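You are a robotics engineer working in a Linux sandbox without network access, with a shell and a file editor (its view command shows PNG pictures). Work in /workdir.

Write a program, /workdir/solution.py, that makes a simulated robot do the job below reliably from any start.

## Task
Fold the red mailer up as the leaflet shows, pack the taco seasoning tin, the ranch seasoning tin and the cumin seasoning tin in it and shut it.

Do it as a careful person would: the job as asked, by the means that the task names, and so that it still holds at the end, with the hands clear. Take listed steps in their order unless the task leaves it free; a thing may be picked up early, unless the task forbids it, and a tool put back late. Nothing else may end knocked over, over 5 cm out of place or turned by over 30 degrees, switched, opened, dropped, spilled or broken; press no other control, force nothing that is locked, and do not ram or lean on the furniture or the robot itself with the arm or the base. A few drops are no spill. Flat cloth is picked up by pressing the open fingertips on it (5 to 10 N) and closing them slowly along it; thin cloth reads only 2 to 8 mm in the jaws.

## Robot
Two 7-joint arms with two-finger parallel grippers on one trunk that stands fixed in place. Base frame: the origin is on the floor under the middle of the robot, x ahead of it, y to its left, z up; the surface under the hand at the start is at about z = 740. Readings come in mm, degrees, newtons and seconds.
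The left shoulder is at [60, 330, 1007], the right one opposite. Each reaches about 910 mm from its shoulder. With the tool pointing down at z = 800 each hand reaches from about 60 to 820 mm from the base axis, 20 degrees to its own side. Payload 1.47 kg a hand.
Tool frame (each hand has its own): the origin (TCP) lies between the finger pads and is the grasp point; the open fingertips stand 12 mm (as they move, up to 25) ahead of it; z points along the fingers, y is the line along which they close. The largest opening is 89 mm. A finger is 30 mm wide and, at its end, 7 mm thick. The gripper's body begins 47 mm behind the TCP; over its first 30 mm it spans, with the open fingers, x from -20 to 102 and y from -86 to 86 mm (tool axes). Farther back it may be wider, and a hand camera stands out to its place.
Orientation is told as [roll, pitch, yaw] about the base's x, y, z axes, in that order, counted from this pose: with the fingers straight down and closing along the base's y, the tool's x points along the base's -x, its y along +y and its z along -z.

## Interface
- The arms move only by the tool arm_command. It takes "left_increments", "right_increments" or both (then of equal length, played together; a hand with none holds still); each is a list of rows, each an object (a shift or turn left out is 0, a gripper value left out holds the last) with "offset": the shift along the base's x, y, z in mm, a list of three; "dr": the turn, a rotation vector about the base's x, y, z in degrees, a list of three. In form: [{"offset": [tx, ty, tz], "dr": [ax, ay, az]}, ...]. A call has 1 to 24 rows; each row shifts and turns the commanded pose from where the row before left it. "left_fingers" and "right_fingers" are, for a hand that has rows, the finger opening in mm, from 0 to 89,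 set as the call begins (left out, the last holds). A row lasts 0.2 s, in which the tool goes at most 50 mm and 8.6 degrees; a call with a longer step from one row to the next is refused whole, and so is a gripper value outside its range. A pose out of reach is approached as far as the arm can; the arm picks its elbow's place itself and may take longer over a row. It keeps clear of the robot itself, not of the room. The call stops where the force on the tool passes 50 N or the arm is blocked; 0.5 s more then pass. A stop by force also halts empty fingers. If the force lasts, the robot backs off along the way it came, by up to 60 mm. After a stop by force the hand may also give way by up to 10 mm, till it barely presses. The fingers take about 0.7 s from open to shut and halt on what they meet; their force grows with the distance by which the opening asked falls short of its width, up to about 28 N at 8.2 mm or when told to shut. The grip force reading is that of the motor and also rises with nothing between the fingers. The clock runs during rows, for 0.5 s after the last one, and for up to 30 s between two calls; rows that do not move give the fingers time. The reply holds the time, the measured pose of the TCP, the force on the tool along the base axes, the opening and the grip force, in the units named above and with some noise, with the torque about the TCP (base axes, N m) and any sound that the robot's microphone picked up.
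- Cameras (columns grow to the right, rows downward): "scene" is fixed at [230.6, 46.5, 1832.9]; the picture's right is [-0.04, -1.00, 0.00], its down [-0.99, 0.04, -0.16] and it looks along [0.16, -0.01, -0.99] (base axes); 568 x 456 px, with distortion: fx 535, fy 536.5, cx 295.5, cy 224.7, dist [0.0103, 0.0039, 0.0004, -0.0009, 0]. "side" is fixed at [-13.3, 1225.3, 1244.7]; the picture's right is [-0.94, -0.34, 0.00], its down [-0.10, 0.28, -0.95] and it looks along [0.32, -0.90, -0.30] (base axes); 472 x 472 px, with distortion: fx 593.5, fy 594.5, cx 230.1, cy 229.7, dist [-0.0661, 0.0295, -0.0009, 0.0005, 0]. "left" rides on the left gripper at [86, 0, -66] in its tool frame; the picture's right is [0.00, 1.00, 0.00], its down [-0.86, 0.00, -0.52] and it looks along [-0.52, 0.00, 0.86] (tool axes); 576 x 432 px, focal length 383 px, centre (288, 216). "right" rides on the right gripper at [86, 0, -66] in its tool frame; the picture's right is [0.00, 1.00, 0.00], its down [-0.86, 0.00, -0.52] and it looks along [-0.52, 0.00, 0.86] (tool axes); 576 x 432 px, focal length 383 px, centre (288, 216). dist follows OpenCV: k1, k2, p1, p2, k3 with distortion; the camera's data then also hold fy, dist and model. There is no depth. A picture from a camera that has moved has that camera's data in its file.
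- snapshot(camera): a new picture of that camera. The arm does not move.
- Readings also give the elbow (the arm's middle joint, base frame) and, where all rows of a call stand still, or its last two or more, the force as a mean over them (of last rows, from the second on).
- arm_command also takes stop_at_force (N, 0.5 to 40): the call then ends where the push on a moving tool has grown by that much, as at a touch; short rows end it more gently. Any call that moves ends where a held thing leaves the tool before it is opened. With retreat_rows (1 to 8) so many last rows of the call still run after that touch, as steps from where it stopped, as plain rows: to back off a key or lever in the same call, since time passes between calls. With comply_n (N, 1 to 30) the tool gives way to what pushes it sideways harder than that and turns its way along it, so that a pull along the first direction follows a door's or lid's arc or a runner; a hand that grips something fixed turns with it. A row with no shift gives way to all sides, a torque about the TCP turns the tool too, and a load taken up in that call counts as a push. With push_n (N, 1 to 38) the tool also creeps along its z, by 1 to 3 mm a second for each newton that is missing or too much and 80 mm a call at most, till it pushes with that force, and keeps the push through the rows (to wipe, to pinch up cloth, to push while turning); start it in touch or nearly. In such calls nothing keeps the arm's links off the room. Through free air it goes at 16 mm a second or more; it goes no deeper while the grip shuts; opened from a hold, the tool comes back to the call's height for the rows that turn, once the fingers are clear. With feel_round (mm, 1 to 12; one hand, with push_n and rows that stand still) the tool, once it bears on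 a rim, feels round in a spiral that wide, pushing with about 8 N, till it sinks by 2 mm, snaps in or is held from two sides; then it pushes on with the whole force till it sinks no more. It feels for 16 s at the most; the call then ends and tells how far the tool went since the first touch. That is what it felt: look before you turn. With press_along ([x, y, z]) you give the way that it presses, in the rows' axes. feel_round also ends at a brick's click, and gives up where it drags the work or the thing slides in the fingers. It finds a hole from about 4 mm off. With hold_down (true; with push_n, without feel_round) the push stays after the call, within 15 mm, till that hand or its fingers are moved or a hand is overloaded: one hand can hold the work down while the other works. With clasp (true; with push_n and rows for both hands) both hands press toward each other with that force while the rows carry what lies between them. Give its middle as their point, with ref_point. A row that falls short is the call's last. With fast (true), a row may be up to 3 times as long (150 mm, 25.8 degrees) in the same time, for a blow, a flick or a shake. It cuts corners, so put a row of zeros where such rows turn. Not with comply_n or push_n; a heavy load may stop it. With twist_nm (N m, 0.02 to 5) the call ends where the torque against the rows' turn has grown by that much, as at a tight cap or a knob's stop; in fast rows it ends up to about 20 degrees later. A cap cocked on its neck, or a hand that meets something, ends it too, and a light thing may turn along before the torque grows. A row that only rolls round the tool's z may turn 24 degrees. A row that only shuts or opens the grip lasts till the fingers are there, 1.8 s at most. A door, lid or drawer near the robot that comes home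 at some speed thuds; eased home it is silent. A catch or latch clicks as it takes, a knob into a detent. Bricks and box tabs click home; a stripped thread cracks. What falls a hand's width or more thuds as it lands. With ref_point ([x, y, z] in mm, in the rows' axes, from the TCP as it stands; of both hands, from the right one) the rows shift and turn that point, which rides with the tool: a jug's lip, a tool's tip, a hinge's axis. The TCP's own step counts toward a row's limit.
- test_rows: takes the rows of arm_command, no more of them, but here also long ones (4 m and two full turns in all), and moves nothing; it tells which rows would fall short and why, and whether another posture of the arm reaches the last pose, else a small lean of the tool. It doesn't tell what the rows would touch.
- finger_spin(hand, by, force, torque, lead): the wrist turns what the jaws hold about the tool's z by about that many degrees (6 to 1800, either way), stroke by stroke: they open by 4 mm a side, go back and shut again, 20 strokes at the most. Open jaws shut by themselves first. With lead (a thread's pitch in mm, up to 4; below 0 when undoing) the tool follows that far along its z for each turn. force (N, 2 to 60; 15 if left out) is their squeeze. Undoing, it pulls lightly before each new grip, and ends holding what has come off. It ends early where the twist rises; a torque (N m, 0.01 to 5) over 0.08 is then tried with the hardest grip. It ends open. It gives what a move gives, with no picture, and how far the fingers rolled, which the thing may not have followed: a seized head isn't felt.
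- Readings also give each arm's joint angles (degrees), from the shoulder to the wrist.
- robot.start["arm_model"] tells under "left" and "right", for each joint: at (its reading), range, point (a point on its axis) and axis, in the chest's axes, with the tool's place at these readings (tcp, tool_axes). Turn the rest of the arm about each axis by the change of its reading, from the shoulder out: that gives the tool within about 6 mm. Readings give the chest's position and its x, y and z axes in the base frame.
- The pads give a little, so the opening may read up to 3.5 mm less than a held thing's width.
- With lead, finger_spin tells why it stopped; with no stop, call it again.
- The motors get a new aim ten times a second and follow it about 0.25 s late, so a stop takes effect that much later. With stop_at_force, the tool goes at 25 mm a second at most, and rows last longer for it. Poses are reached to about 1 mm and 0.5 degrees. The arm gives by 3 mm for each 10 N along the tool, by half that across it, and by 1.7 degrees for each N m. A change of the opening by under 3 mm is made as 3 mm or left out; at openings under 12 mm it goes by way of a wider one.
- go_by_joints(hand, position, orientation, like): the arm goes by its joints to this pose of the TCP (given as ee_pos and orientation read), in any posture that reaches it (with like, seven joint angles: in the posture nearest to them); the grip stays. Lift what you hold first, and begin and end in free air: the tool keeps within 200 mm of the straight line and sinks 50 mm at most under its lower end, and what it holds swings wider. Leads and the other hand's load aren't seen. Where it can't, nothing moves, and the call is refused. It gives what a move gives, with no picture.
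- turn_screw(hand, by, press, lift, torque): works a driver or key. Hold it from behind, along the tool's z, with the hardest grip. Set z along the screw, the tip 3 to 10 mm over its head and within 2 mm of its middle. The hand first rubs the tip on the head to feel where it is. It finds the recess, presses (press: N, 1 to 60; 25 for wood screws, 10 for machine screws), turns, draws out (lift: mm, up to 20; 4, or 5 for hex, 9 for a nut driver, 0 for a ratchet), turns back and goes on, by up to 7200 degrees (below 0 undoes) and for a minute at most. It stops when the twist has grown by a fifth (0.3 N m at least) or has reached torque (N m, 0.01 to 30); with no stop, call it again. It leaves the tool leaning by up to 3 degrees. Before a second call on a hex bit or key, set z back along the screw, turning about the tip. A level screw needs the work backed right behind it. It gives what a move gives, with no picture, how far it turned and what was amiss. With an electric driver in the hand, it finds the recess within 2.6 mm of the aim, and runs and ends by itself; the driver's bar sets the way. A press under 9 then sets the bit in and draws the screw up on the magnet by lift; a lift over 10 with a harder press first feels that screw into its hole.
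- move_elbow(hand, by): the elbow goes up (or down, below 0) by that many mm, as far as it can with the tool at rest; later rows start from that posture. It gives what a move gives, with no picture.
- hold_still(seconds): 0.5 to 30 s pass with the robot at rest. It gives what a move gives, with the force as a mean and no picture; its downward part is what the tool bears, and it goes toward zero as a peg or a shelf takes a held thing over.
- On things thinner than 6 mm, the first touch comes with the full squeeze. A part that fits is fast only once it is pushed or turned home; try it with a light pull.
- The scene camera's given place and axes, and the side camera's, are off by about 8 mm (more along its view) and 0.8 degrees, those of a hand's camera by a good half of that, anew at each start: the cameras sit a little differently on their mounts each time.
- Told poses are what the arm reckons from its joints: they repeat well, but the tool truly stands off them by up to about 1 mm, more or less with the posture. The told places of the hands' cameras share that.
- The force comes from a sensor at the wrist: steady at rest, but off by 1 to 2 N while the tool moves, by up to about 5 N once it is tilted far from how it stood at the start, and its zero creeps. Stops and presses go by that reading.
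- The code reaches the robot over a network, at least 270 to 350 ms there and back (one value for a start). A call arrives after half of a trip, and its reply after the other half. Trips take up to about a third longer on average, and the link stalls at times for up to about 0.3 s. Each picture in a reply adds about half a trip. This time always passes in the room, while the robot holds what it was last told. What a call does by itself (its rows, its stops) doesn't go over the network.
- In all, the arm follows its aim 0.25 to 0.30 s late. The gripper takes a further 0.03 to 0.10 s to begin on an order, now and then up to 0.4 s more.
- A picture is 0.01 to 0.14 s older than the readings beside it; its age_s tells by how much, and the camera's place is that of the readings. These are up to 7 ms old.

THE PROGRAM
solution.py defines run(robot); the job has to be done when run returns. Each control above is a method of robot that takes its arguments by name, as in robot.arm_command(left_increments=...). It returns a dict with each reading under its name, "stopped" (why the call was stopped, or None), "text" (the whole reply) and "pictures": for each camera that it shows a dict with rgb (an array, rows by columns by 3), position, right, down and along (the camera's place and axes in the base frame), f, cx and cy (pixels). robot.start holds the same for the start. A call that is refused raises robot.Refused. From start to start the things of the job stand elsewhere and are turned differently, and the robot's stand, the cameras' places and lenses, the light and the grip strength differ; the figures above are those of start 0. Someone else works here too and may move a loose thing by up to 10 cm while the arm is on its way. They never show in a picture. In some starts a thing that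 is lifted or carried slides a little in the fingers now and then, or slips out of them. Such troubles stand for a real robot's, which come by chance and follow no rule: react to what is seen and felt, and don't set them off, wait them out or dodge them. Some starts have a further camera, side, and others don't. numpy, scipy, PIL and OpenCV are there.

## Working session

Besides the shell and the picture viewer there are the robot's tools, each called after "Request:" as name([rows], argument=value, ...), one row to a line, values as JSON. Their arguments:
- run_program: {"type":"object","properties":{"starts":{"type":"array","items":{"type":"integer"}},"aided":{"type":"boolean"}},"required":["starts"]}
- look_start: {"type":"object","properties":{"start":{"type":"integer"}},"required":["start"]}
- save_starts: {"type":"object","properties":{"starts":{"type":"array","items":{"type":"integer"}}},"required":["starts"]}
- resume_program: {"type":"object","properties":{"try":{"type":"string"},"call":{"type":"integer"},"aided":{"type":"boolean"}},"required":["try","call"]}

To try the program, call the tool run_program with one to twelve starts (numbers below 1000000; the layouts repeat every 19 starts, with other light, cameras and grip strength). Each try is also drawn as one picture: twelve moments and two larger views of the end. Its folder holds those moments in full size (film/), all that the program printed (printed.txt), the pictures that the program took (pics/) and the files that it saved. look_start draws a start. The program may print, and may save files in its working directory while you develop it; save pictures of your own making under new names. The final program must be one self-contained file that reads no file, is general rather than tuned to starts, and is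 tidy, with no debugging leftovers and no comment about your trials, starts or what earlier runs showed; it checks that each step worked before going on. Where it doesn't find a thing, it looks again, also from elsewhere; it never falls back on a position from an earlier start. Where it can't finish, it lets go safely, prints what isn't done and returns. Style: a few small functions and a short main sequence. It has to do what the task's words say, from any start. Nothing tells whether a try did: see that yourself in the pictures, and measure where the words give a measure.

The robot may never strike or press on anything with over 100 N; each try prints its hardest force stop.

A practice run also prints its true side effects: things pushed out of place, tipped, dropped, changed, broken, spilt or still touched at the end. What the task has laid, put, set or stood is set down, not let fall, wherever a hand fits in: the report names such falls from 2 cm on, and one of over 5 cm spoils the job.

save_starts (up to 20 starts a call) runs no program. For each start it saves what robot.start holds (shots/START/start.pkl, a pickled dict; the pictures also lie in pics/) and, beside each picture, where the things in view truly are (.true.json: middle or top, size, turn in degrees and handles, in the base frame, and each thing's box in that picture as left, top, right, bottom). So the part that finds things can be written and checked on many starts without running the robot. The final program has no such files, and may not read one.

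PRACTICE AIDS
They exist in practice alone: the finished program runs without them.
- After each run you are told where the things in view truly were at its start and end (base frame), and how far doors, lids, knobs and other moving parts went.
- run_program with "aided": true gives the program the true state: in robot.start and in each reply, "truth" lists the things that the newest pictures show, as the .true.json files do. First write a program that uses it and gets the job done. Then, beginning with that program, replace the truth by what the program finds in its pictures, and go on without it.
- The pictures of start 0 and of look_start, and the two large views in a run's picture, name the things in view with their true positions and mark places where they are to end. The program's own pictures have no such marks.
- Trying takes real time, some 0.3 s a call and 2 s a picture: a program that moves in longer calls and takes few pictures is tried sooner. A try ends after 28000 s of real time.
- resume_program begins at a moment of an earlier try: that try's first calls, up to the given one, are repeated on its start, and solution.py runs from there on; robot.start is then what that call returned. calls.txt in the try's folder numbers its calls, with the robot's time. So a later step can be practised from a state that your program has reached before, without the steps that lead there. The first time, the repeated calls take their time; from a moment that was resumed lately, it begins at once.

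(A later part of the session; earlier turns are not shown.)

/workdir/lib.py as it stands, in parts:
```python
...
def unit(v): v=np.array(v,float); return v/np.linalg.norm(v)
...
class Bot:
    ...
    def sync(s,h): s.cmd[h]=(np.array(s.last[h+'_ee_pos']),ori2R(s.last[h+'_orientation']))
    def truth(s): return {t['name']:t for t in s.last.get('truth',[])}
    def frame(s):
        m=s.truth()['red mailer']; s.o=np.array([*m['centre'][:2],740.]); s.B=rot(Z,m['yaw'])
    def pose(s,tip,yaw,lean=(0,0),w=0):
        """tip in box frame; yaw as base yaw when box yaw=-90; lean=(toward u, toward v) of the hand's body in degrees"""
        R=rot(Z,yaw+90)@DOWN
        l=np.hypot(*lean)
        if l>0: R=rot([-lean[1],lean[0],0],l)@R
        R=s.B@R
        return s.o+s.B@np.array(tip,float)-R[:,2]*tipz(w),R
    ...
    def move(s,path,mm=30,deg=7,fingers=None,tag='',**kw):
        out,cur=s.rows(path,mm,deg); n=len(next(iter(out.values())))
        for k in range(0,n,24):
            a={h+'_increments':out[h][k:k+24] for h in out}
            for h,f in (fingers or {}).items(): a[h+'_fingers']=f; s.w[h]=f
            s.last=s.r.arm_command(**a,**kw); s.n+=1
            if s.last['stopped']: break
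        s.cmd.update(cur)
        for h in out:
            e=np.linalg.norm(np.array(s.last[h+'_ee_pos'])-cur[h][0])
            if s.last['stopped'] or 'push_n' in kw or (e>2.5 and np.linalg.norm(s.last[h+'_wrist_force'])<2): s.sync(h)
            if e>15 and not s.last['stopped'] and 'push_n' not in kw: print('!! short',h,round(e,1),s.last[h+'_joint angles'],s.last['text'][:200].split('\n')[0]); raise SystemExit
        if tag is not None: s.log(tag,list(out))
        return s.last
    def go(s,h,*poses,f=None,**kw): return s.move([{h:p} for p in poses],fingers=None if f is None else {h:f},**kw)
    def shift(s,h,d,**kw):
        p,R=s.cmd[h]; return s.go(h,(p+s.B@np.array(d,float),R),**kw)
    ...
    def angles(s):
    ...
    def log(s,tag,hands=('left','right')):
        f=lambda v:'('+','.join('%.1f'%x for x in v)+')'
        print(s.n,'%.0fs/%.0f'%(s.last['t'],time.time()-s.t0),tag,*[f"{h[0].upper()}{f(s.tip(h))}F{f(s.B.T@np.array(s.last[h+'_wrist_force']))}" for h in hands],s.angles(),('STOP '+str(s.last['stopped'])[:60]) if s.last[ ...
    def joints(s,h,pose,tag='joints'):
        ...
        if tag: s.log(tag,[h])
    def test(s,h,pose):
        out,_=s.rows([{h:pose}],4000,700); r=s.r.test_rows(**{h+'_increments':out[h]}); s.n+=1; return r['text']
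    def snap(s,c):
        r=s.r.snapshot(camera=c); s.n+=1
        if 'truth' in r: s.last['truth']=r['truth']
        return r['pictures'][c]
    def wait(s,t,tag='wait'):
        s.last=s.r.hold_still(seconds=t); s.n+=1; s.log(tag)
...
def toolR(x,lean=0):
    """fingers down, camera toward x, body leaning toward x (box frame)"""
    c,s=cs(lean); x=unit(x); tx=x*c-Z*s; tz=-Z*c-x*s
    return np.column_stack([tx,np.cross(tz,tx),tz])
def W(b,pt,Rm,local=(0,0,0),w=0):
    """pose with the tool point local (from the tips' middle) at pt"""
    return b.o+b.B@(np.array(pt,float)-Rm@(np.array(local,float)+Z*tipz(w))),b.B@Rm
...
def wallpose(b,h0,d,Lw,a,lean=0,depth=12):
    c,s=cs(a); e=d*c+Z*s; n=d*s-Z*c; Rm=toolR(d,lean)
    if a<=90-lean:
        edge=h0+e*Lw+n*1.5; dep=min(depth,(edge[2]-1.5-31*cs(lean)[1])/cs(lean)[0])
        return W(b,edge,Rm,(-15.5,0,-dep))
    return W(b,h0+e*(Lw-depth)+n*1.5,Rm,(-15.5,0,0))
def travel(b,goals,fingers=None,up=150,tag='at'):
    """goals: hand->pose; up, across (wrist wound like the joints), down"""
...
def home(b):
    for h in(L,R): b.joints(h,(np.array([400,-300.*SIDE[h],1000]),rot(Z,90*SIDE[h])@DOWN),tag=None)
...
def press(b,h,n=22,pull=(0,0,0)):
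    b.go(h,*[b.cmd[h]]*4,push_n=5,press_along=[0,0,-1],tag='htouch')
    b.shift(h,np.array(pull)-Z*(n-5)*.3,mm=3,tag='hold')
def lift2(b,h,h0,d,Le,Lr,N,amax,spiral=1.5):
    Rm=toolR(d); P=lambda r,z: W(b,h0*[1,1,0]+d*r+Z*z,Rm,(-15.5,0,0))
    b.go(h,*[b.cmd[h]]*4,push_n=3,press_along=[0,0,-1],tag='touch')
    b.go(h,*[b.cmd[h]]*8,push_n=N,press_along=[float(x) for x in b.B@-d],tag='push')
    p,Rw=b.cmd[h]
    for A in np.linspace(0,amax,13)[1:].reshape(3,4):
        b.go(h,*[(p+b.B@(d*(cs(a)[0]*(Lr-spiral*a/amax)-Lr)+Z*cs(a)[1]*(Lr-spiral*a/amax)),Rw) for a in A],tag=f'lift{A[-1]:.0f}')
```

Request:
run_program(starts=[11,1,4], aided=true)

```text
start 11: the program ran to its end; ended at 33 s after 13 calls; force stops 0; side effects: kit box is still touched; picture: runs/015_start11/film.png
truly, at the start (base frame, mm): red mailer middle [448.0, 17.0, 741.0], turned -97.0 degrees; taco seasoning tin middle [744.0, 251.0, 757.0], turned -36.0 degrees; red mailer inside top [452.0, 16.0, 743.0], turned -97.0 degrees; ranch seasoning tin middle [614.0, 229.0, 757.0], turned -119.0 degrees; cumin seasoning tin middle [521.0, -308.0, 757.0], turned 75.0 degrees; red mailer right wall top middle [427.0, -152.0, 741.0], turned to 0.0 degrees (shut 90.0, open 0.0); red mailer right inner wall middle [423.0, -186.0, 741.0], turned to 0.0 degrees (shut 90.0, open 0.0); red mailer right outer wall middle [431.0, -117.0, 741.0], turned to 0.0 degrees (shut 90.0, open 0.0); red mailer right back ear middle [523.0, -121.0, 741.0], turned to 0.0 degrees (shut 90.0, open 0.0); red mailer right front ear middle [341.0, -99.0, 741.0], turned to -0.0 degrees (shut 90.0, open 0.0); red mailer right lid wing middle [618.0, -120.0, 741.0], turned to 0.0 degrees (shut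 90.0, open 0.0); red mailer back wall middle [540.0, 6.0, 741.0], turned to -0.0 degrees (shut 90.0, open 0.0); red mailer front wall middle [355.0, 28.0, 741.0], turned to 0.0 degrees (shut 90.0, open 0.0); red mailer lid middle [631.0, -5.0, 741.0], turned to -0.0 degrees (shut 90.0, open 0.0); red mailer left outer wall middle [464.0, 151.0, 741.0], turned to 0.0 degrees (shut 90.0, open 0.0); red mailer left back ear middle [554.0, 132.0, 741.0], turned to 0.0 degrees (shut 90.0, open 0.0)
truly, at the end (base frame, mm): red mailer middle [454.0, 16.0, 741.0], turned -97.0 degrees; taco seasoning tin middle [744.0, 251.0, 757.0], turned -36.0 degrees; red mailer inside top [458.0, 15.0, 743.0], turned -97.0 degrees; ranch seasoning tin middle [614.0, 229.0, 757.0], turned -119.0 degrees; cumin seasoning tin middle [521.0, -308.0, 757.0], turned 75.0 degrees; red mailer back wall middle [546.0, 5.0, 742.0], turned to 0.2 degrees (shut 90.0, open 0.0); red mailer front wall middle [362.0, 26.0, 742.0], turned to 0.2 degrees (shut 90.0, open 0.0); red mailer left back ear middle [560.0, 132.0, 742.0], turned to 0.1 degrees (shut 90.0, open 0.0); red mailer left outer wall middle [469.0, 150.0, 742.0], turned to 0.2 degrees (shut 90.0, open 0.0); red mailer left front ear middle [377.0, 153.0, 742.0], turned to -0.0 degrees (shut 90.0, open 0.0); red mailer left wall top middle [473.0, 184.0, 742.0], turned to -0.1 degrees (shut 90.0, open 0.0); red mailer lid middle [637.0, -6.0, 742.0], turned to -0.3 degrees (shut 90.0, open 0.0); red mailer left lid wing middle [651.0, 109.0, 742.0], turned to 0.0 degrees (shut 90.0, open 0.0); red mailer right back ear middle [530.0, -122.0, 742.0], turned to 0.0 degrees (shut 90.0, open 0.0); red mailer left inner wall middle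 [477.0, 218.0, 742.0], turned to -0.1 degrees (shut 90.0, open 0.0); red mailer right outer wall middle [438.0, -119.0, 742.0], turned to 0.1 degrees (shut 90.0, open 0.0)
truly, parts that move: red mailer right wall top turns from 90 (shut) to 0 (open) degrees: 0 at the start, 0 to 0 on the way, 0 at the end; red mailer right inner wall turns from 90 (shut) to 0 (open) degrees: 0 at the start, 0 to 0 on the way, 0 at the end; red mailer right outer wall turns from 90 (shut) to 0 (open) degrees: 0 at the start, 0 to 0.1 on the way, 0.1 at the end; red mailer right back ear turns from 90 (shut) to 0 (open) degrees: 0 at the start, 0 to 0 on the way, 0 at the end; red mailer right front ear turns from 90 (shut) to 0 (open) degrees: -0 at the start, -0 to -0 on the way, -0 at the end; red mailer right lid wing turns from 90 (shut) to 0 (open) degrees: 0 at the start, 0 to 0 on the way, 0 at the end; red mailer back wall turns from 90 (shut) to 0 (open) degrees: -0 at the start, -0 to 7.5 on the way, 0.2 at the end; red mailer front wall turns from 90 (shut) to 0 (open) degrees: 0 at the start, 0 to 11.4 on the way, 0.2 at the end
5 18s/41 at L(-35.1,35.5,12.6)F(-0.2,0.5,-0.1) R(-33.1,-146.6,1.3)F(1.4,-0.8,5.5) box[0 0 1]/-97/t0 
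6 20s/46 htouch L(-35.1,35.7,9.4)F(-0.4,-0.7,5.1) box[0 0 1]/-97/t0 
7 22s/55 hold L(-34.9,35.5,8.7)F(-1.3,-1.3,13.5) box[0 0 1]/-97/t0 
8 24s/60 touch R(-33.5,-146.5,1.2)F(1.8,-0.4,4.1) box[0 0 1]/-97/t0 
9 26s/68 push R(-34.5,-138.6,1.2)F(0.9,-7.9,6.0) box[0 1 1]/-97/t0 
10 28s/75 lift14 R(-32.5,-137.0,12.1)F(-0.1,-6.3,-0.9) B=2 F=4 box[1 2 4]/-96/t2 
11 30s/82 lift28 R(-32.2,-133.9,26.1)F(0.6,-9.9,-0.4) B=5 F=7 Lo=1 box[1 4 7]/-96/t5 
12 32s/87 lift42 R(-33.4,-126.8,38.1)F(0.6,-13.5,0.7) B=8 F=11 Lo=1 box[ 1  8 10]/-97/t8 
13 33s/94 off R(-33.6,-138.9,40.7)F(0.1,0.5,-0.1) box[0 6 1]/-97/t0

start 1: the program ran to its end; ended at 18 s after 4 calls; force stops 0; side effects: none; picture: runs/015_start1/film.png
truly, at the start (base frame, mm): red mailer middle [394.0, 101.0, 741.0], turned -98.0 degrees; taco seasoning tin middle [573.0, 354.0, 757.0], turned 45.0 degrees; red mailer inside top [398.0, 100.0, 743.0], turned -98.0 degrees; ranch seasoning tin middle [733.0, 273.0, 757.0], turned 158.0 degrees; cumin seasoning tin middle [562.0, -131.0, 757.0], turned 103.0 degrees; red mailer right back ear middle [466.0, -39.0, 741.0], turned to 0.0 degrees (shut 90.0, open 0.0); red mailer right outer wall middle [374.0, -33.0, 741.0], turned to 0.0 degrees (shut 90.0, open 0.0); red mailer right wall top middle [369.0, -67.0, 741.0], turned to 0.0 degrees (shut 90.0, open 0.0); red mailer right lid wing middle [560.0, -41.0, 741.0], turned to 0.0 degrees (shut 90.0, open 0.0); red mailer right inner wall middle [364.0, -101.0, 741.0], turned to 0.0 degrees (shut 90.0, open 0.0); red mailer back wall middle [486.0, 87.0, 741.0], turned to -0.0 degrees (shut 90.0, open 0.0); red mailer lid middle [576.0, 74.0, 741.0], turned to -0.0 degrees (shut 90.0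, open 0.0); red mailer right front ear middle [284.0, -12.0, 741.0], turned to -0.0 degrees (shut 90.0, open 0.0); red mailer left inner wall middle [424.0, 303.0, 741.0], turned to 0.0 degrees (shut 90.0, open 0.0); red mailer left wall top middle [419.0, 269.0, 741.0], turned to 0.0 degrees (shut 90.0, open 0.0); red mailer front wall middle [302.0, 114.0, 741.0], turned to 0.0 degrees (shut 90.0, open 0.0)
truly, at the end (base frame, mm): red mailer middle [394.0, 101.0, 741.0], turned -98.0 degrees; taco seasoning tin middle [573.0, 354.0, 757.0], turned 45.0 degrees; red mailer inside top [398.0, 100.0, 743.0], turned -98.0 degrees; ranch seasoning tin middle [733.0, 273.0, 757.0], turned 158.0 degrees; cumin seasoning tin middle [562.0, -131.0, 757.0], turned 103.0 degrees; red mailer tuck flap middle [663.0, 61.0, 741.0], turned to -0.0 degrees (shut 90.0, open 0.0); leaflet middle [841.0, -23.0, 873.0], turned -93.0 degrees; red mailer front wall middle [302.0, 114.0, 741.0], turned to 0.0 degrees (shut 90.0, open 0.0); red mailer back wall middle [486.0, 87.0, 741.0], turned to -0.0 degrees (shut 90.0, open 0.0); red mailer left outer wall middle [414.0, 234.0, 741.0], turned to 0.0 degrees (shut 90.0, open 0.0); red mailer lid middle [576.0, 74.0, 741.0], turned to -0.0 degrees (shut 90.0, open 0.0); red mailer right lid wing middle [560.0, -41.0, 741.0], turned to 0.0 degrees (shut 90.0, open 0.0); red mailer left front ear middle [322.0, 240.0, 741.0], turned to -0.0 degrees (shut 90.0, open 0.0); red mailer left back ear middle [503.0, 213.0, 741.0], turned to 0.0 degrees (shut 90.0, open 0.0); red mailer left wall top middle [419.0, 269.0, 741.0], turned to 0.0 degrees (shut 90.0, open 0.0); red mailer right outer wall middle [374.0, -33.0, 741.0], turned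 to 0.0 degrees (shut 90.0, open 0.0)
truly, parts that move: red mailer right back ear turns from 90 (shut) to 0 (open) degrees: 0 at the start, 0 to 0 on the way, 0 at the end; red mailer right outer wall turns from 90 (shut) to 0 (open) degrees: 0 at the start, 0 to 0 on the way, 0 at the end; red mailer right wall top turns from 90 (shut) to 0 (open) degrees: 0 at the start, 0 to 0 on the way, 0 at the end; red mailer right lid wing turns from 90 (shut) to 0 (open) degrees: 0 at the start, 0 to 0 on the way, 0 at the end; red mailer right inner wall turns from 90 (shut) to 0 (open) degrees: 0 at the start, 0 to 0 on the way, 0 at the end; red mailer back wall turns from 90 (shut) to 0 (open) degrees: -0 at the start, -0 to -0 on the way, -0 at the end; red mailer lid turns from 90 (shut) to 0 (open) degrees: -0 at the start, -0 to -0 on the way, -0 at the end; red mailer right front ear turns from 90 (shut) to 0 (open) degrees: -0 at the start, -0 to -0 on the way, -0 at the end
!! short left 24.1 [48.8, -21.2, -11.4, 154.4, -36.9, 34.1, -92.5] t: 17.7

start 4: the program ran to its end; ended at 39 s after 13 calls; force stops 0; side effects: kit box is still touched; picture: runs/015_start4/film.png
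truly, at the start (base frame, mm): red mailer middle [481.0, -57.0, 741.0], turned -66.0 degrees; taco seasoning tin middle [615.0, 215.0, 757.0], turned 71.0 degrees; red mailer inside top [484.0, -55.0, 743.0], turned -66.0 degrees; ranch seasoning tin middle [585.0, 406.0, 757.0], turned -56.0 degrees; cumin seasoning tin middle [695.0, -182.0, 757.0], turned 99.0 degrees; red mailer front wall middle [396.0, -95.0, 741.0], turned to 0.0 degrees (shut 90.0, open 0.0); red mailer right front ear middle [449.0, -211.0, 741.0], turned to -0.0 degrees (shut 90.0, open 0.0); red mailer right outer wall middle [536.0, -180.0, 741.0], turned to 0.0 degrees (shut 90.0, open 0.0); red mailer right wall top middle [550.0, -212.0, 741.0], turned to 0.0 degrees (shut 90.0, open 0.0); red mailer back wall middle [566.0, -19.0, 741.0], turned to -0.0 degrees (shut 90.0, open 0.0); red mailer right inner wall middle [564.0, -243.0, 741.0], turned to 0.0 degrees (shut 90.0, open 0.0); red mailer right back ear middle [617.0, -136.0, 741.0], turned to 0.0 degrees (shut 90.0, open 0.0); red mailer left front ear middle [345.0, 22.0, 741.0], turned to -0.0 degrees (shut 90.0, open 0.0); red mailer left outer wall middle [426.0, 66.0, 741.0], turned to 0.0 degrees (shut 90.0, open 0.0); red mailer left wall top middle [411.0, 98.0, 741.0], turned to 0.0 degrees (shut 90.0, open 0.0); red mailer left back ear middle [512.0, 97.0, 741.0], turned to 0.0 degrees (shut 90.0, open 0.0)
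truly, at the end (base frame, mm): red mailer middle [487.0, -56.0, 741.0], turned -66.0 degrees; taco seasoning tin middle [615.0, 215.0, 757.0], turned 71.0 degrees; red mailer inside top [491.0, -54.0, 743.0], turned -66.0 degrees; ranch seasoning tin middle [585.0, 406.0, 757.0], turned -56.0 degrees; cumin seasoning tin middle [695.0, -182.0, 757.0], turned 99.0 degrees; red mailer back wall middle [572.0, -17.0, 742.0], turned to 0.0 degrees (shut 90.0, open 0.0); red mailer front wall middle [402.0, -94.0, 742.0], turned to 0.8 degrees (shut 90.0, open 0.0); red mailer left outer wall middle [432.0, 68.0, 742.0], turned to 0.1 degrees (shut 90.0, open 0.0); red mailer left back ear middle [518.0, 98.0, 742.0], turned to 0.1 degrees (shut 90.0, open 0.0); red mailer left front ear middle [351.0, 23.0, 742.0], turned to 0.1 degrees (shut 90.0, open 0.0); red mailer left wall top middle [417.0, 99.0, 742.0], turned to -0.0 degrees (shut 90.0, open 0.0); red mailer lid middle [655.0, 20.0, 742.0], turned to -0.1 degrees (shut 90.0, open 0.0); red mailer left lid wing middle [609.0, 126.0, 742.0], turned to 0.0 degrees (shut 90.0, open 0.0); red mailer right back ear middle [623.0, -134.0, 742.0], turned to 0.0 degrees (shut 90.0, open 0.0); red mailer left inner wall middle [403.0, 131.0, 742.0], turned to -0.0 degrees (shut 90.0, open 0.0); red mailer right outer wall middle [542.0, -179.0, 742.0], turned to 0.1 degrees (shut 90.0, open 0.0)
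truly, parts that move: red mailer front wall turns from 90 (shut) to 0 (open) degrees: 0 at the start, 0 to 12.2 on the way, 0.8 at the end; red mailer right front ear turns from 90 (shut) to 0 (open) degrees: -0 at the start, -0 to -0 on the way, -0 at the end; red mailer right outer wall turns from 90 (shut) to 0 (open) degrees: 0 at the start, 0 to 0.1 on the way, 0.1 at the end; red mailer right wall top turns from 90 (shut) to 0 (open) degrees: 0 at the start, 0 to 0 on the way, 0 at the end; red mailer back wall turns from 90 (shut) to 0 (open) degrees: -0 at the start, -0 to 6.8 on the way, 0 at the end; red mailer right inner wall turns from 90 (shut) to 0 (open) degrees: 0 at the start, 0 to 0 on the way, 0 at the end; red mailer right back ear turns from 90 (shut) to 0 (open) degrees: 0 at the start, 0 to 0 on the way, 0 at the end; red mailer left front ear turns from 90 (shut) to 0 (open) degrees: -0 at the start, -0 to 0.1 on the way, 0.1 at the end
5 25s/58 at L(-35.1,36.0,9.9)F(0.7,-0.4,2.7) R(-36.1,-147.1,3.8)F(-0.3,0.3,0.0) box[0 0 1]/-66/t0 
6 26s/65 htouch L(-35.5,36.1,9.8)F(0.2,0.5,4.4) box[0 0 1]/-66/t0 
7 28s/69 hold L(-34.8,35.8,9.1)F(-3.6,1.0,13.7) box[0 0 1]/-66/t0 
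8 30s/75 touch R(-36.4,-147.2,0.8)F(1.1,-1.9,6.1) box[0 0 1]/-66/t0 
9 32s/84 push R(-36.3,-139.4,1.0)F(0.6,-11.7,11.2) box[0 0 1]/-66/t0 
10 34s/92 lift14 R(-35.3,-138.1,11.0)F(1.3,-6.8,-0.8) B=2 F=4 box[0 1 3]/-66/t2 
11 36s/99 lift28 R(-35.2,-134.5,24.3)F(1.7,-11.0,0.2) B=5 F=7 Lo=1 box[0 3 7]/-66/t5 
12 37s/105 lift42 R(-34.9,-126.8,36.2)F(0.4,-14.4,1.3) B=7 F=12 Lo=1 box[1 9 9]/-66/t7 
13 38s/110 off R(-36.0,-140.1,39.6)F(0.2,0.4,0.4) F=1 box[2 6 1]/-66/t0
```

```bash
cd /workdir
python3 - <<'EOF'
s=open('/workdir/lib.py').read()
s=s.replace("if s.last['stopped'] or 'push_n' in kw or (e>2.5 and np.linalg.norm(s.last[h+'_wrist_force'])<2): s.sync(h)","s.err=s.B.T@(np.array(s.last[h+'_ee_pos'])-cur[h][0])\n            if s.last['stopped'] or 'push_n' in kw: s.sync(h)")
s=s.replace("s.last['text'][:200].split('\\n')[0]); raise","s.test(h,cur[h],1)); raise")
s=s.replace("def test(s,h,pose):\n","def test(s,h,pose,sync=0):\n        if sync: s.sync(h)\n")
s=s.replace("s.angles(),('STOP","'e'+f(getattr(s,'err',[])),s.angles(),('STOP")
s=s.replace("b.shift(h,np.array(pull)-Z*(n-5)*.3,mm=3,tag='hold')","b.shift(h,np.array(pull)-Z*n*.33,mm=3,tag='hold')")
open('/workdir/lib.py','w').write(s)
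EOF
cat > e.py <<'EOF'
def run(robot):
    b=Bot(robot); b.frame(); home(b)
    kind={448:'front',512:'back',481:'front2',385:'probe'}[int(b.o[0])]
    if kind=='probe':
        travel(b,{L:W(b,(-30,60,40),toolR(Y),w=0),R:W(b,(200,60,40),toolR(X))},{L:0,R:0})
        b.wait(1); b.go(R,b.cmd[R],b.cmd[R],tag='zero')
        print(b.test(R,W(b,(-30,60,40),toolR(X))))
        for name,x,dirn in (('perp x',X,X),('perp diag',X,unit(X-Y)),('side anti',-Y,X),('side same',Y,X),('back2back',-Y,-Y),('diag',-Y,unit(X-Y)),('perp y',X,-Y),('cam in',-X,X)):
            travel(b,{R:W(b,np.array([-30,60,40])+dirn*230,toolR(x))},up=60,tag=None)
            p,Rm=b.cmd[R]; r=robot.test_rows(right_increments=[{'offset':[float(v) for v in b.B@dirn*-8]}]*24)
            print(name,r['text'][:260].replace('\n',' | '))
        travel(b,{R:W(b,(200,60,10),toolR(X))})
        b.go(R,*[b.cmd[R]]*8,push_n=10,press_along=[0,0,-1],tag='touch'); b.go(R,b.cmd[R],b.cmd[R],tag='zero'); b.shift(R,(0,0,-1),tag='-1');  b.shift(R,(0,0,-3),tag='-3'); b.shift(R,(0,0,-3),tag='-3'); b.wait(3); b.shift(R,(0,0,17),tag='+17'); b.wait(1)
    if kind[:5]=='front':
        h0=np.array([-62,-61.5,1.5]); d=-Y
        travel(b,{L:W(b,(-62,0,7),toolR(Y),w=40),R:W(b,h0+d*69+Z*2,toolR(d),(-15.5,0,0))},{L:40,R:0})
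        press(b,L,22,d*3)
        lift2(b,R,h0,d,63,63,8,42,2.5)
        b.shift(R,(0,-22,0),tag='off')
        if b.truth()['red mailer front wall']['now']<8: return
        h0=np.array([78,-61.5,1.5])
        b.go(R,W(b,h0+d*68+Z*30,toolR(d),(-15.5,0,0)),W(b,h0+d*68+Z,toolR(d),(-15.5,0,0)),tag='down')
        def sweep(a0,a1): 
            P=lambda a: wallpose(b,h0,d,63,a,0)
            b.go(R,*[P(a) for a in np.linspace(a0,a1,2+int(abs(a1-a0)/15))],P(a1),P(a1),mm=20,tag=f'a{a1}')
        if kind=='front':
            sweep(12,90); sweep(90,30); sweep(30,120); sweep(120,55)
            b.shift(L,(0,0,14),(0,0,0)) if 0 else None
            b.go(L,W(b,(-62,0,15),toolR(Y),w=40),W(b,(-62,40,15),toolR(Y),w=40),W(b,(-62,40,6),toolR(Y),w=40),tag=None); press(b,L,22)
            sweep(55,135); sweep(135,55); sweep(55,150); sweep(150,65);  sweep(65,160); b.snap('scene'); sweep(160,70); b.wait(3); sweep(70,172); sweep(172,70); b.snap('scene')
        else:
            for k in range(3): sweep(12 if k==0 else 40,100); sweep(100,35)
            sweep(40,100); b.wait(10); sweep(100,35)
    if kind=='back':
        h0=np.array([0,61.5,1.5]); d=Y
        travel(b,{L:W(b,(0,0,7),toolR(-Y),w=40),R:W(b,h0+d*248.5+Z*2,toolR(d),(-15.5,0,0))},{L:40,R:0})
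        press(b,L,22,d*3)
        lift2(b,R,h0,d,242.5,242.5,5,30,4)
        b.snap('scene')
        b.shift(R,(0,40,0),tag='off'); b.snap('scene'); b.log('x')
EOF
cat lib.py e.py > solution.py && python3 -c "import solution"
```

```text
(no output)
```

Request:
run_program(starts=[11,2,4,14], aided=true)

```text
start 11: the program ran to its end; ended at 33 s after 13 calls; force stops 0; side effects: kit box is still touched; picture: runs/016_start11/film.png
truly, at the start (base frame, mm): red mailer middle [448.0, 17.0, 741.0], turned -97.0 degrees; taco seasoning tin middle [744.0, 251.0, 757.0], turned -36.0 degrees; red mailer inside top [452.0, 16.0, 743.0], turned -97.0 degrees; ranch seasoning tin middle [614.0, 229.0, 757.0], turned -119.0 degrees; cumin seasoning tin middle [521.0, -308.0, 757.0], turned 75.0 degrees; red mailer right wall top middle [427.0, -152.0, 741.0], turned to 0.0 degrees (shut 90.0, open 0.0); red mailer right inner wall middle [423.0, -186.0, 741.0], turned to 0.0 degrees (shut 90.0, open 0.0); red mailer right outer wall middle [431.0, -117.0, 741.0], turned to 0.0 degrees (shut 90.0, open 0.0); red mailer right back ear middle [523.0, -121.0, 741.0], turned to 0.0 degrees (shut 90.0, open 0.0); red mailer right front ear middle [341.0, -99.0, 741.0], turned to -0.0 degrees (shut 90.0, open 0.0); red mailer right lid wing middle [618.0, -120.0, 741.0], turned to 0.0 degrees (shut 90.0, open 0.0); red mailer back wall middle [540.0, 6.0, 741.0], turned to -0.0 degrees (shut 90.0, open 0.0); red mailer front wall middle [355.0, 28.0, 741.0], turned to 0.0 degrees (shut 90.0, open 0.0); red mailer lid middle [631.0, -5.0, 741.0], turned to -0.0 degrees (shut 90.0, open 0.0); red mailer left outer wall middle [464.0, 151.0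, 741.0], turned to 0.0 degrees (shut 90.0, open 0.0); red mailer left back ear middle [554.0, 132.0, 741.0], turned to 0.0 degrees (shut 90.0, open 0.0)
truly, at the end (base frame, mm): red mailer middle [450.0, 16.0, 741.0], turned -97.0 degrees; taco seasoning tin middle [744.0, 251.0, 757.0], turned -36.0 degrees; red mailer inside top [454.0, 15.0, 743.0], turned -97.0 degrees; ranch seasoning tin middle [614.0, 229.0, 757.0], turned -119.0 degrees; cumin seasoning tin middle [521.0, -308.0, 757.0], turned 75.0 degrees; red mailer left outer wall middle [465.0, 150.0, 741.0], turned to 0.0 degrees (shut 90.0, open 0.0); red mailer left front ear middle [373.0, 153.0, 742.0], turned to 0.0 degrees (shut 90.0, open 0.0); red mailer front wall middle [358.0, 26.0, 741.0], turned to 0.0 degrees (shut 90.0, open 0.0); red mailer left wall top middle [469.0, 184.0, 742.0], turned to -0.0 degrees (shut 90.0, open 0.0); red mailer left back ear middle [556.0, 132.0, 742.0], turned to 0.0 degrees (shut 90.0, open 0.0); red mailer back wall middle [542.0, 5.0, 741.0], turned to 0.0 degrees (shut 90.0, open 0.0); red mailer left inner wall middle [473.0, 218.0, 742.0], turned to -0.0 degrees (shut 90.0, open 0.0); red mailer left lid wing middle [647.0, 109.0, 742.0], turned to 0.0 degrees (shut 90.0, open 0.0); red mailer lid middle [633.0, -6.0, 742.0], turned to -0.0 degrees (shut 90.0, open 0.0); red mailer right outer wall middle [434.0, -118.0, 742.0], turned to 0.0 degrees (shut 90.0, open 0.0); red mailer right front ear middle [344.0, -100.0, 742.0], turned to 0.0 degrees (shut 90.0, open 0.0)
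truly, parts that move: red mailer right wall top turns from 90 (shut) to 0 (open) degrees: 0 at the start, 0 to 0 on the way, 0 at the end; red mailer right inner wall turns from 90 (shut) to 0 (open) degrees: 0 at the start, 0 to 0 on the way, 0 at the end; red mailer right outer wall turns from 90 (shut) to 0 (open) degrees: 0 at the start, 0 to 0.1 on the way, 0 at the end; red mailer right back ear turns from 90 (shut) to 0 (open) degrees: 0 at the start, 0 to 0 on the way, 0 at the end; red mailer right front ear turns from 90 (shut) to 0 (open) degrees: -0 at the start, -0 to -0 on the way, 0 at the end; red mailer right lid wing turns from 90 (shut) to 0 (open) degrees: 0 at the start, 0 to 0 on the way, 0 at the end; red mailer back wall turns from 90 (shut) to 0 (open) degrees: -0 at the start, -0 to -0 on the way, 0 at the end; red mailer front wall turns from 90 (shut) to 0 (open) degrees: 0 at the start, 0 to 8.2 on the way, 0 at the end
5 20s/43 at L(-61.4,-1.6,8.7)F(0.2,0.0,0.3) R(-63.1,-146.0,4.6)F(-0.0,0.2,0.3) e(-1.1,0.1,1.1) box[0 0 1]/-97/t0 
6 21s/49 htouch L(-61.8,-1.3,5.0)F(0.5,-0.9,4.3) e(0.2,-1.2,-2.0) box[0 0 1]/-97/t0 
7 23s/56 hold L(-61.4,-1.5,4.6)F(-2.5,-1.9,18.6) e(0.4,2.7,6.7) box[0 0 1]/-97/t0 
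8 24s/62 touch R(-62.9,-146.7,1.2)F(-0.3,-0.9,2.2) e(-0.9,-0.6,-2.3) box[0 0 1]/-97/t0 
9 27s/74 push R(-62.6,-139.5,1.3)F(1.4,-8.1,5.3) e(0.3,7.4,0.1) box[0 0 1]/-97/t0 
10 29s/86 lift14 R(-60.7,-136.7,11.3)F(-0.2,-6.4,-1.4) e(1.8,0.2,-5.0) F=8 box[1 2 1]/-97/t0 
11 30s/93 lift28 R(-62.3,-125.4,29.4)F(0.1,0.3,0.0) e(0.3,5.0,-0.7) box[1 2 1]/-97/t0 
12 32s/98 lift42 R(-62.5,-121.1,35.4)F(-0.0,0.2,-0.4) e(0.1,0.1,-6.4) box[1 2 1]/-97/t0 
13 33s/102 off R(-61.7,-142.6,34.1)F(0.2,0.6,0.2) e(0.9,0.6,-7.7) box[1 2 1]/-97/t0

start 2: the program ran to its end; ended at 21 s after 5 calls; force stops 0; side effects: none; picture: runs/016_start2/film.png
truly, at the start (base frame, mm): red mailer middle [512.0, -2.0, 741.0], turned -111.0 degrees; taco seasoning tin middle [701.0, 188.0, 757.0], turned -115.0 degrees; red mailer inside top [516.0, -4.0, 743.0], turned -111.0 degrees; ranch seasoning tin middle [651.0, 357.0, 757.0], turned 38.0 degrees; cumin seasoning tin middle [817.0, -230.0, 757.0], turned -176.0 degrees; red mailer right front ear middle [380.0, -87.0, 741.0], turned to -0.0 degrees (shut 90.0, open 0.0); red mailer right outer wall middle [462.0, -128.0, 741.0], turned to 0.0 degrees (shut 90.0, open 0.0); red mailer right wall top middle [450.0, -160.0, 741.0], turned to 0.0 degrees (shut 90.0, open 0.0); red mailer right inner wall middle [437.0, -192.0, 741.0], turned to 0.0 degrees (shut 90.0, open 0.0); red mailer left front ear middle [473.0, 150.0, 741.0], turned to -0.0 degrees (shut 90.0, open 0.0); red mailer front wall middle [426.0, 32.0, 741.0], turned to 0.0 degrees (shut 90.0, open 0.0); red mailer right back ear middle [551.0, -154.0, 741.0], turned to 0.0 degrees (shut 90.0, open 0.0); red mailer left wall top middle [574.0, 156.0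, 741.0], turned to 0.0 degrees (shut 90.0, open 0.0); red mailer left outer wall middle [561.0, 123.0, 741.0], turned to 0.0 degrees (shut 90.0, open 0.0); red mailer left inner wall middle [587.0, 188.0, 741.0], turned to 0.0 degrees (shut 90.0, open 0.0); red mailer back wall middle [599.0, -36.0, 741.0], turned to -0.0 degrees (shut 90.0, open 0.0)
truly, at the end (base frame, mm): red mailer middle [512.0, -2.0, 741.0], turned -111.0 degrees; taco seasoning tin middle [701.0, 188.0, 757.0], turned -115.0 degrees; red mailer inside top [516.0, -4.0, 743.0], turned -111.0 degrees; ranch seasoning tin middle [651.0, 357.0, 757.0], turned 38.0 degrees; cumin seasoning tin middle [817.0, -230.0, 757.0], turned -176.0 degrees; red mailer tuck flap middle [765.0, -102.0, 741.0], turned to -0.0 degrees (shut 90.0, open 0.0); red mailer front wall middle [426.0, 32.0, 741.0], turned to 0.0 degrees (shut 90.0, open 0.0); red mailer lid middle [684.0, -70.0, 741.0], turned to -0.0 degrees (shut 90.0, open 0.0); red mailer right lid wing middle [642.0, -177.0, 741.0], turned to 0.0 degrees (shut 90.0, open 0.0); red mailer left outer wall middle [561.0, 123.0, 741.0], turned to 0.0 degrees (shut 90.0, open 0.0); red mailer left front ear middle [473.0, 150.0, 741.0], turned to -0.0 degrees (shut 90.0, open 0.0); red mailer back wall middle [599.0, -36.0, 741.0], turned to -0.0 degrees (shut 90.0, open 0.0); red mailer left wall top middle [574.0, 156.0, 741.0], turned to 0.0 degrees (shut 90.0, open 0.0); red mailer left back ear middle [644.0, 83.0, 741.0], turned to 0.0 degrees (shut 90.0, open 0.0); leaflet middle [968.0, -148.0, 873.0], turned -87.0 degrees; red mailer left inner wall middle [587.0, 188.0, 741.0], turned to 0.0 degrees (shut 90.0, open 0.0)
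truly, parts that move: red mailer right front ear turns from 90 (shut) to 0 (open) degrees: -0 at the start, -0 to -0 on the way, -0 at the end; red mailer right outer wall turns from 90 (shut) to 0 (open) degrees: 0 at the start, 0 to 0 on the way, 0 at the end; red mailer right wall top turns from 90 (shut) to 0 (open) degrees: 0 at the start, 0 to 0 on the way, 0 at the end; red mailer right inner wall turns from 90 (shut) to 0 (open) degrees: 0 at the start, 0 to 0 on the way, 0 at the end; red mailer left front ear turns from 90 (shut) to 0 (open) degrees: -0 at the start, -0 to -0 on the way, -0 at the end; red mailer front wall turns from 90 (shut) to 0 (open) degrees: 0 at the start, 0 to 0 on the way, 0 at the end; red mailer right back ear turns from 90 (shut) to 0 (open) degrees: 0 at the start, 0 to 0 on the way, 0 at the end; red mailer left wall top turns from 90 (shut) to 0 (open) degrees: 0 at the start, 0 to 0 on the way, 0 at the end
!! short left 53.0 [29.7, 13.1, 3.9, 110.6, -1.3, 56.6, -123.0] every row is in reach

start 4: the program ran to its end; ended at 40 s after 13 calls; force stops 0; side effects: kit box is still touched; picture: runs/016_start4/film.png
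truly, at the start (base frame, mm): red mailer middle [481.0, -57.0, 741.0], turned -66.0 degrees; taco seasoning tin middle [615.0, 215.0, 757.0], turned 71.0 degrees; red mailer inside top [484.0, -55.0, 743.0], turned -66.0 degrees; ranch seasoning tin middle [585.0, 406.0, 757.0], turned -56.0 degrees; cumin seasoning tin middle [695.0, -182.0, 757.0], turned 99.0 degrees; red mailer front wall middle [396.0, -95.0, 741.0], turned to 0.0 degrees (shut 90.0, open 0.0); red mailer right front ear middle [449.0, -211.0, 741.0], turned to -0.0 degrees (shut 90.0, open 0.0); red mailer right outer wall middle [536.0, -180.0, 741.0], turned to 0.0 degrees (shut 90.0, open 0.0); red mailer right wall top middle [550.0, -212.0, 741.0], turned to 0.0 degrees (shut 90.0, open 0.0); red mailer back wall middle [566.0, -19.0, 741.0], turned to -0.0 degrees (shut 90.0, open 0.0); red mailer right inner wall middle [564.0, -243.0, 741.0], turned to 0.0 degrees (shut 90.0, open 0.0); red mailer right back ear middle [617.0, -136.0, 741.0], turned to 0.0 degrees (shut 90.0, open 0.0); red mailer left front ear middle [345.0, 22.0, 741.0], turned to -0.0 degrees (shut 90.0, open 0.0); red mailer left outer wall middle [426.0, 66.0, 741.0], turned to 0.0 degrees (shut 90.0, open 0.0); red mailer left wall top middle [411.0, 98.0, 741.0], turned to 0.0 degrees (shut 90.0, open 0.0); red mailer left back ear middle [512.0, 97.0, 741.0], turned to 0.0 degrees (shut 90.0, open 0.0)
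truly, at the end (base frame, mm): red mailer middle [481.0, -57.0, 741.0], turned -66.0 degrees; taco seasoning tin middle [615.0, 215.0, 757.0], turned 71.0 degrees; red mailer inside top [485.0, -56.0, 743.0], turned -66.0 degrees; ranch seasoning tin middle [585.0, 406.0, 757.0], turned -56.0 degrees; cumin seasoning tin middle [695.0, -182.0, 757.0], turned 99.0 degrees; red mailer left outer wall middle [426.0, 66.0, 741.0], turned to 0.0 degrees (shut 90.0, open 0.0); red mailer front wall middle [396.0, -95.0, 742.0], turned to 0.2 degrees (shut 90.0, open 0.0); red mailer left front ear middle [345.0, 21.0, 742.0], turned to 0.0 degrees (shut 90.0, open 0.0); red mailer left wall top middle [411.0, 98.0, 742.0], turned to -0.0 degrees (shut 90.0, open 0.0); red mailer back wall middle [566.0, -19.0, 741.0], turned to 0.0 degrees (shut 90.0, open 0.0); red mailer left back ear middle [512.0, 96.0, 742.0], turned to 0.0 degrees (shut 90.0, open 0.0); red mailer left inner wall middle [397.0, 129.0, 742.0], turned to -0.0 degrees (shut 90.0, open 0.0); red mailer left lid wing middle [603.0, 124.0, 741.0], turned to 0.0 degrees (shut 90.0, open 0.0); red mailer lid middle [649.0, 18.0, 742.0], turned to -0.0 degrees (shut 90.0, open 0.0); red mailer right outer wall middle [536.0, -180.0, 742.0], turned to 0.1 degrees (shut 90.0, open 0.0); red mailer right front ear middle [450.0, -211.0, 742.0], turned to -0.0 degrees (shut 90.0, open 0.0)
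truly, parts that move: red mailer front wall turns from 90 (shut) to 0 (open) degrees: 0 at the start, 0 to 0.2 on the way, 0.2 at the end; red mailer right front ear turns from 90 (shut) to 0 (open) degrees: -0 at the start, -0 to -0 on the way, -0 at the end; red mailer right outer wall turns from 90 (shut) to 0 (open) degrees: 0 at the start, 0 to 0.1 on the way, 0.1 at the end; red mailer right wall top turns from 90 (shut) to 0 (open) degrees: 0 at the start, 0 to 0 on the way, 0 at the end; red mailer back wall turns from 90 (shut) to 0 (open) degrees: -0 at the start, -0 to -0 on the way, 0 at the end; red mailer right inner wall turns from 90 (shut) to 0 (open) degrees: 0 at the start, 0 to 0 on the way, 0 at the end; red mailer right back ear turns from 90 (shut) to 0 (open) degrees: 0 at the start, 0 to 0 on the way, 0 at the end; red mailer left front ear turns from 90 (shut) to 0 (open) degrees: -0 at the start, -0 to -0 on the way, 0 at the end
5 25s/53 at L(-61.9,0.8,5.4)F(0.4,0.9,1.9) R(-60.9,-144.6,5.4)F(-0.2,-0.0,0.4) e(1.1,1.5,1.9) box[0 0 1]/-66/t0 
6 26s/61 htouch L(-62.1,0.4,5.2)F(-1.4,0.2,5.1) e(-0.0,0.4,-1.9) box[0 0 1]/-66/t0 
7 29s/70 hold L(-60.0,0.1,4.9)F(-2.1,1.2,15.9) e(2.1,2.6,7.1) box[0 0 1]/-66/t0 
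8 30s/77 touch R(-61.3,-144.7,1.7)F(0.4,0.2,0.5) e(0.7,1.3,-1.8) box[0 0 1]/-66/t0 
9 33s/90 push R(-60.3,-139.9,1.1)F(0.8,-8.5,3.3) e(1.0,5.1,-0.6) box[0 0 1]/-66/t0 
10 35s/99 lift14 R(-60.8,-132.7,16.9)F(0.1,0.3,0.3) e(-0.4,4.2,0.8) box[0 0 1]/-66/t0 
11 36s/105 lift28 R(-60.8,-126.6,31.0)F(0.2,0.0,0.5) e(-0.4,4.2,1.1) box[0 0 1]/-66/t0 
12 38s/112 lift42 R(-60.7,-117.6,42.3)F(0.3,0.3,0.3) e(-0.4,3.9,0.7) box[0 0 1]/-66/t0 
13 39s/117 off R(-61.0,-140.1,42.5)F(0.3,0.2,0.5) e(-0.7,3.5,0.9) box[0 0 1]/-66/t0

start 14: the program ran to its end; ended at 105 s after 47 calls; force stops 0; side effects: none; picture: runs/016_start14/film.png
truly, at the start (base frame, mm): red mailer middle [385.0, 10.0, 741.0], turned -88.0 degrees; taco seasoning tin middle [709.0, 197.0, 757.0], turned -174.0 degrees; red mailer inside top [389.0, 11.0, 743.0], turned -88.0 degrees; ranch seasoning tin middle [582.0, 234.0, 757.0], turned 3.0 degrees; cumin seasoning tin middle [635.0, -228.0, 757.0], turned 145.0 degrees; red mailer left inner wall middle [377.0, 214.0, 741.0], turned to 0.0 degrees (shut 90.0, open 0.0); red mailer left wall top middle [378.0, 180.0, 741.0], turned to 0.0 degrees (shut 90.0, open 0.0); red mailer left back ear middle [472.0, 141.0, 741.0], turned to 0.0 degrees (shut 90.0, open 0.0); red mailer left outer wall middle [380.0, 145.0, 741.0], turned to 0.0 degrees (shut 90.0, open 0.0); red mailer right wall top middle [392.0, -159.0, 741.0], turned to 0.0 degrees (shut 90.0, open 0.0); red mailer left lid wing middle [566.0, 133.0, 741.0], turned to 0.0 degrees (shut 90.0, open 0.0); red mailer right outer wall middle [391.0, -124.0, 741.0], turned to 0.0 degrees (shut 90.0, open 0.0); red mailer right back ear middle [482.0, -113.0, 741.0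], turned to 0.0 degrees (shut 90.0, open 0.0); red mailer right inner wall middle [394.0, -194.0, 741.0], turned to 0.0 degrees (shut 90.0, open 0.0); red mailer left front ear middle [288.0, 134.0, 741.0], turned to -0.0 degrees (shut 90.0, open 0.0); red mailer right front ear middle [299.0, -121.0, 741.0], turned to -0.0 degrees (shut 90.0, open 0.0)
truly, at the end (base frame, mm): red mailer middle [385.0, 11.0, 742.0], turned -88.0 degrees; taco seasoning tin middle [709.0, 197.0, 757.0], turned -174.0 degrees; red mailer inside top [389.0, 11.0, 743.0], turned -88.0 degrees; ranch seasoning tin middle [582.0, 234.0, 757.0], turned 3.0 degrees; cumin seasoning tin middle [635.0, -228.0, 757.0], turned 145.0 degrees; red mailer right inner wall middle [394.0, -193.0, 742.0], turned to 0.4 degrees (shut 90.0, open 0.0); red mailer right wall top middle [392.0, -159.0, 742.0], turned to -0.4 degrees (shut 90.0, open 0.0); red mailer back wall middle [479.0, 14.0, 742.0], turned to 0.0 degrees (shut 90.0, open 0.0); red mailer right back ear middle [482.0, -113.0, 742.0], turned to -0.0 degrees (shut 90.0, open 0.0); red mailer right outer wall middle [391.0, -124.0, 742.0], turned to 0.0 degrees (shut 90.0, open 0.0); red mailer left back ear middle [472.0, 142.0, 742.0], turned to 0.0 degrees (shut 90.0, open 0.0); red mailer left outer wall middle [380.0, 146.0, 742.0], turned to 0.0 degrees (shut 90.0, open 0.0); red mailer lid middle [570.0, 18.0, 742.0], turned to 0.0 degrees (shut 90.0, open 0.0); red mailer right lid wing middle [575.0, -97.0, 742.0], turned to -0.0 degrees (shut 90.0, open 0.0); red mailer left wall top middle [378.0, 180.0, 742.0], turned to -0.0 degrees (shut 90.0, open 0.0); red mailer left lid wing middle [566.0, 134.0, 742.0], turned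 to 0.0 degrees (shut 90.0, open 0.0)
truly, parts that move: red mailer left inner wall turns from 90 (shut) to 0 (open) degrees: 0 at the start, 0 to 0 on the way, 0 at the end; red mailer left wall top turns from 90 (shut) to 0 (open) degrees: 0 at the start, 0 to 0 on the way, -0 at the end; red mailer left back ear turns from 90 (shut) to 0 (open) degrees: 0 at the start, 0 to 0 on the way, 0 at the end; red mailer left outer wall turns from 90 (shut) to 0 (open) degrees: 0 at the start, 0 to 0 on the way, 0 at the end; red mailer right wall top turns from 90 (shut) to 0 (open) degrees: 0 at the start, -0.5 to 0 on the way, -0.4 at the end; red mailer left lid wing turns from 90 (shut) to 0 (open) degrees: 0 at the start, 0 to 0 on the way, 0 at the end; red mailer right outer wall turns from 90 (shut) to 0 (open) degrees: 0 at the start, -0.1 to 0 on the way, 0 at the end; red mailer right back ear turns from 90 (shut) to 0 (open) degrees: 0 at the start, 0 to 0 on the way, -0 at the end
degrees about the base axes
side anti right hand would fall short: row 20, 21, 22, 23, 24 (row 20: the arm would meet the other arm; short by 8.0 mm and 0.0 degrees; no clear posture reaches the last pose from here; it does with the tool turned by [15.0, 0.0, 0.0] degrees about the base axes)
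side same right hand would fall short: row 19, 20, 21, 22, 23, 24 (row 19: the arm would meet the other arm; short by 8.0 mm and 0.0 degrees; no clear posture reaches the last pose from here; it does with the tool turned by [30.0, 1.0, 0.0] degrees about the base axes)
back2back right hand would fall short: row 12, 13, 14, 15, 16, 17, 18, 19, 20, 21, 22, 23, 24 (row 12: the arm would meet the other arm; short by 8.0 mm and 0.0 degrees; no clear posture reaches the last pose from here; it does with the tool turned by [30.0, 1.0, 0.0] d
diag right hand would fall short: row 19, 20, 21, 22, 23, 24 (row 19: the arm would meet the other arm; short by 6.0 mm and 0.0 degrees; no clear posture reaches the last pose from here; it does with the tool turned by [11.0, -10.0, 0.0] degrees about the base axes
perp y right hand would fall short: row 12, 13, 14, 15, 16, 17, 18, 19, 20, 21, 22, 23, 24 (row 12: the arm would meet the other arm; short by 8.0 mm and 0.0 degrees; no clear posture reaches the last pose from here; it does with the tool turned by [1.0, -30.0, 0.0] 
cam in right hand would fall short: row 20, 21, 22, 23, 24 (row 20: the arm would meet the other arm; short by 8.0 mm and 0.0 degrees; no clear posture reaches the last pose from here; it does with the tool turned by [15.0, 0.0, 0.0] degrees about the base axes)
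31 91s/203 at R(198.3,60.5,9.4)F(0.1,-0.2,0.3) e(-1.9,0.5,-0.6) box[0 0 1]/-88/t0 
32 93s/210 touch R(198.6,61.6,1.9)F(1.7,-3.0,9.7) e(-1.5,1.5,-8.1) box[0 0 2]/-88/t0 
33 94s/215 zero R(198.6,61.6,1.9)F(1.6,-3.0,9.6) e(0.0,0.0,0.0) box[-1  1  2]/-88/t0 
34 96s/219 -1 R(198.6,61.6,1.8)F(1.8,-3.3,11.5) e(0.0,0.0,0.9) box[-1  1  2]/-88/t0 
35 97s/222 -3 R(198.4,61.9,1.4)F(2.0,-4.8,15.4) e(-0.2,0.3,3.5) box[-1  1  2]/-88/t0 
36 98s/225 -3 R(198.5,62.1,0.6)F(2.4,-7.1,21.8) e(-0.1,0.5,5.7) Ri=0 Rt=-0 box[-1  1  2]/-88/t0 
37 102s/236 wait L(-30.5,58.5,39.6)F(-0.3,-0.1,0.2) R(198.4,62.5,0.3)F(2.1,-6.2,21.5) e(-0.1,0.5,5.7) Ri=1 Rt=-0 box[-1  1  2]/-88/t0 
38 103s/242 +17 R(199.0,60.7,7.6)F(0.0,0.0,0.3) e(0.4,-0.8,-4.3) box[-1  0  2]/-88/t0 
39 105s/246 wait L(-30.4,58.9,39.4)F(-0.3,0.1,0.2) R(199.0,60.9,7.9)F(-0.2,0.0,0.1) e(0.4,-0.8,-4.3) box[-1  0  2]/-88/t0
```

```bash
cd /workdir && cut -c1-400 runs/016_start2/calls.txt; head -c 1500 runs/016_start14/printed.txt; ls runs/016_start2/film
```

```text
1 5.5 s go_by_joints
2 11.3 s go_by_joints
3 17.6 s arm_command
4 20.7 s arm_command
5 21.0 s test_rows
4 18s/38 at L(-30.3,59.0,39.3)F(0.3,-0.3,-0.2) R(200.2,59.9,39.6)F(0.1,-0.1,0.0) e(0.1,0.1,-0.4) box[0 0 1]/-88/t0 
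5 20s/41 wait L(-30.4,58.9,39.4)F(0.1,0.1,-0.2) R(200.3,60.1,40.0)F(-0.1,0.0,0.0) e(0.1,0.1,-0.4) box[0 0 1]/-88/t0 
6 21s/44 zero R(200.3,60.1,40.0)F(0.0,0.2,0.1) e(0.2,0.1,0.0) box[0 0 1]/-88/t0 
right hand would fall short: row 1 (row 1: the arm would meet the other arm; short by 79.0 mm and 0.0 degrees; no clear posture reaches the last pose from here; it does with the tool turned by [21.0, 22.0, 0.0] degrees about the base axes)
perp x right hand would fall short: row 20, 21, 22, 23, 24 (row 20: the arm would meet the other arm; short by 8.0 mm and 0.0 degrees; no clear posture reaches the last pose from here; it does with the tool turned by [10.0, 11.0, 0.0] degrees about the base axes)
perp diag right hand would fall short: row 19, 20, 21, 22, 23, 24 (row 19: the arm would meet the other arm; short by 6.0 mm and 0.0 degrees; no clear posture reaches the last pose from here; it does with the tool turned by [11.0, -10.0, 0.0] degrees about the base axes
side anti right hand would fall short: row 20, 21, 22, 23, 24 (row 20: the arm would meet the other arm; short by 8.0 mm and 0.0 degrees; no clear posture reaches the last pose from here; it does with the tool turned by [15.0, 0.0, 0.0] degrees about the base axes)
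side same right hand would fall short: row 19, 20, 21, 22, 23, 24 (row 19: the arm would meet the other arm; short by 8.0 mm and 0.0 degrees; no 00_0s.png
01_0s.png
02_6s.png
03_6s.png
04_6s.png
05_11s.png
06_11s.png
07_18s.png
08_18s.png
09_18s.png
10_21s.png
11_21s.png
```

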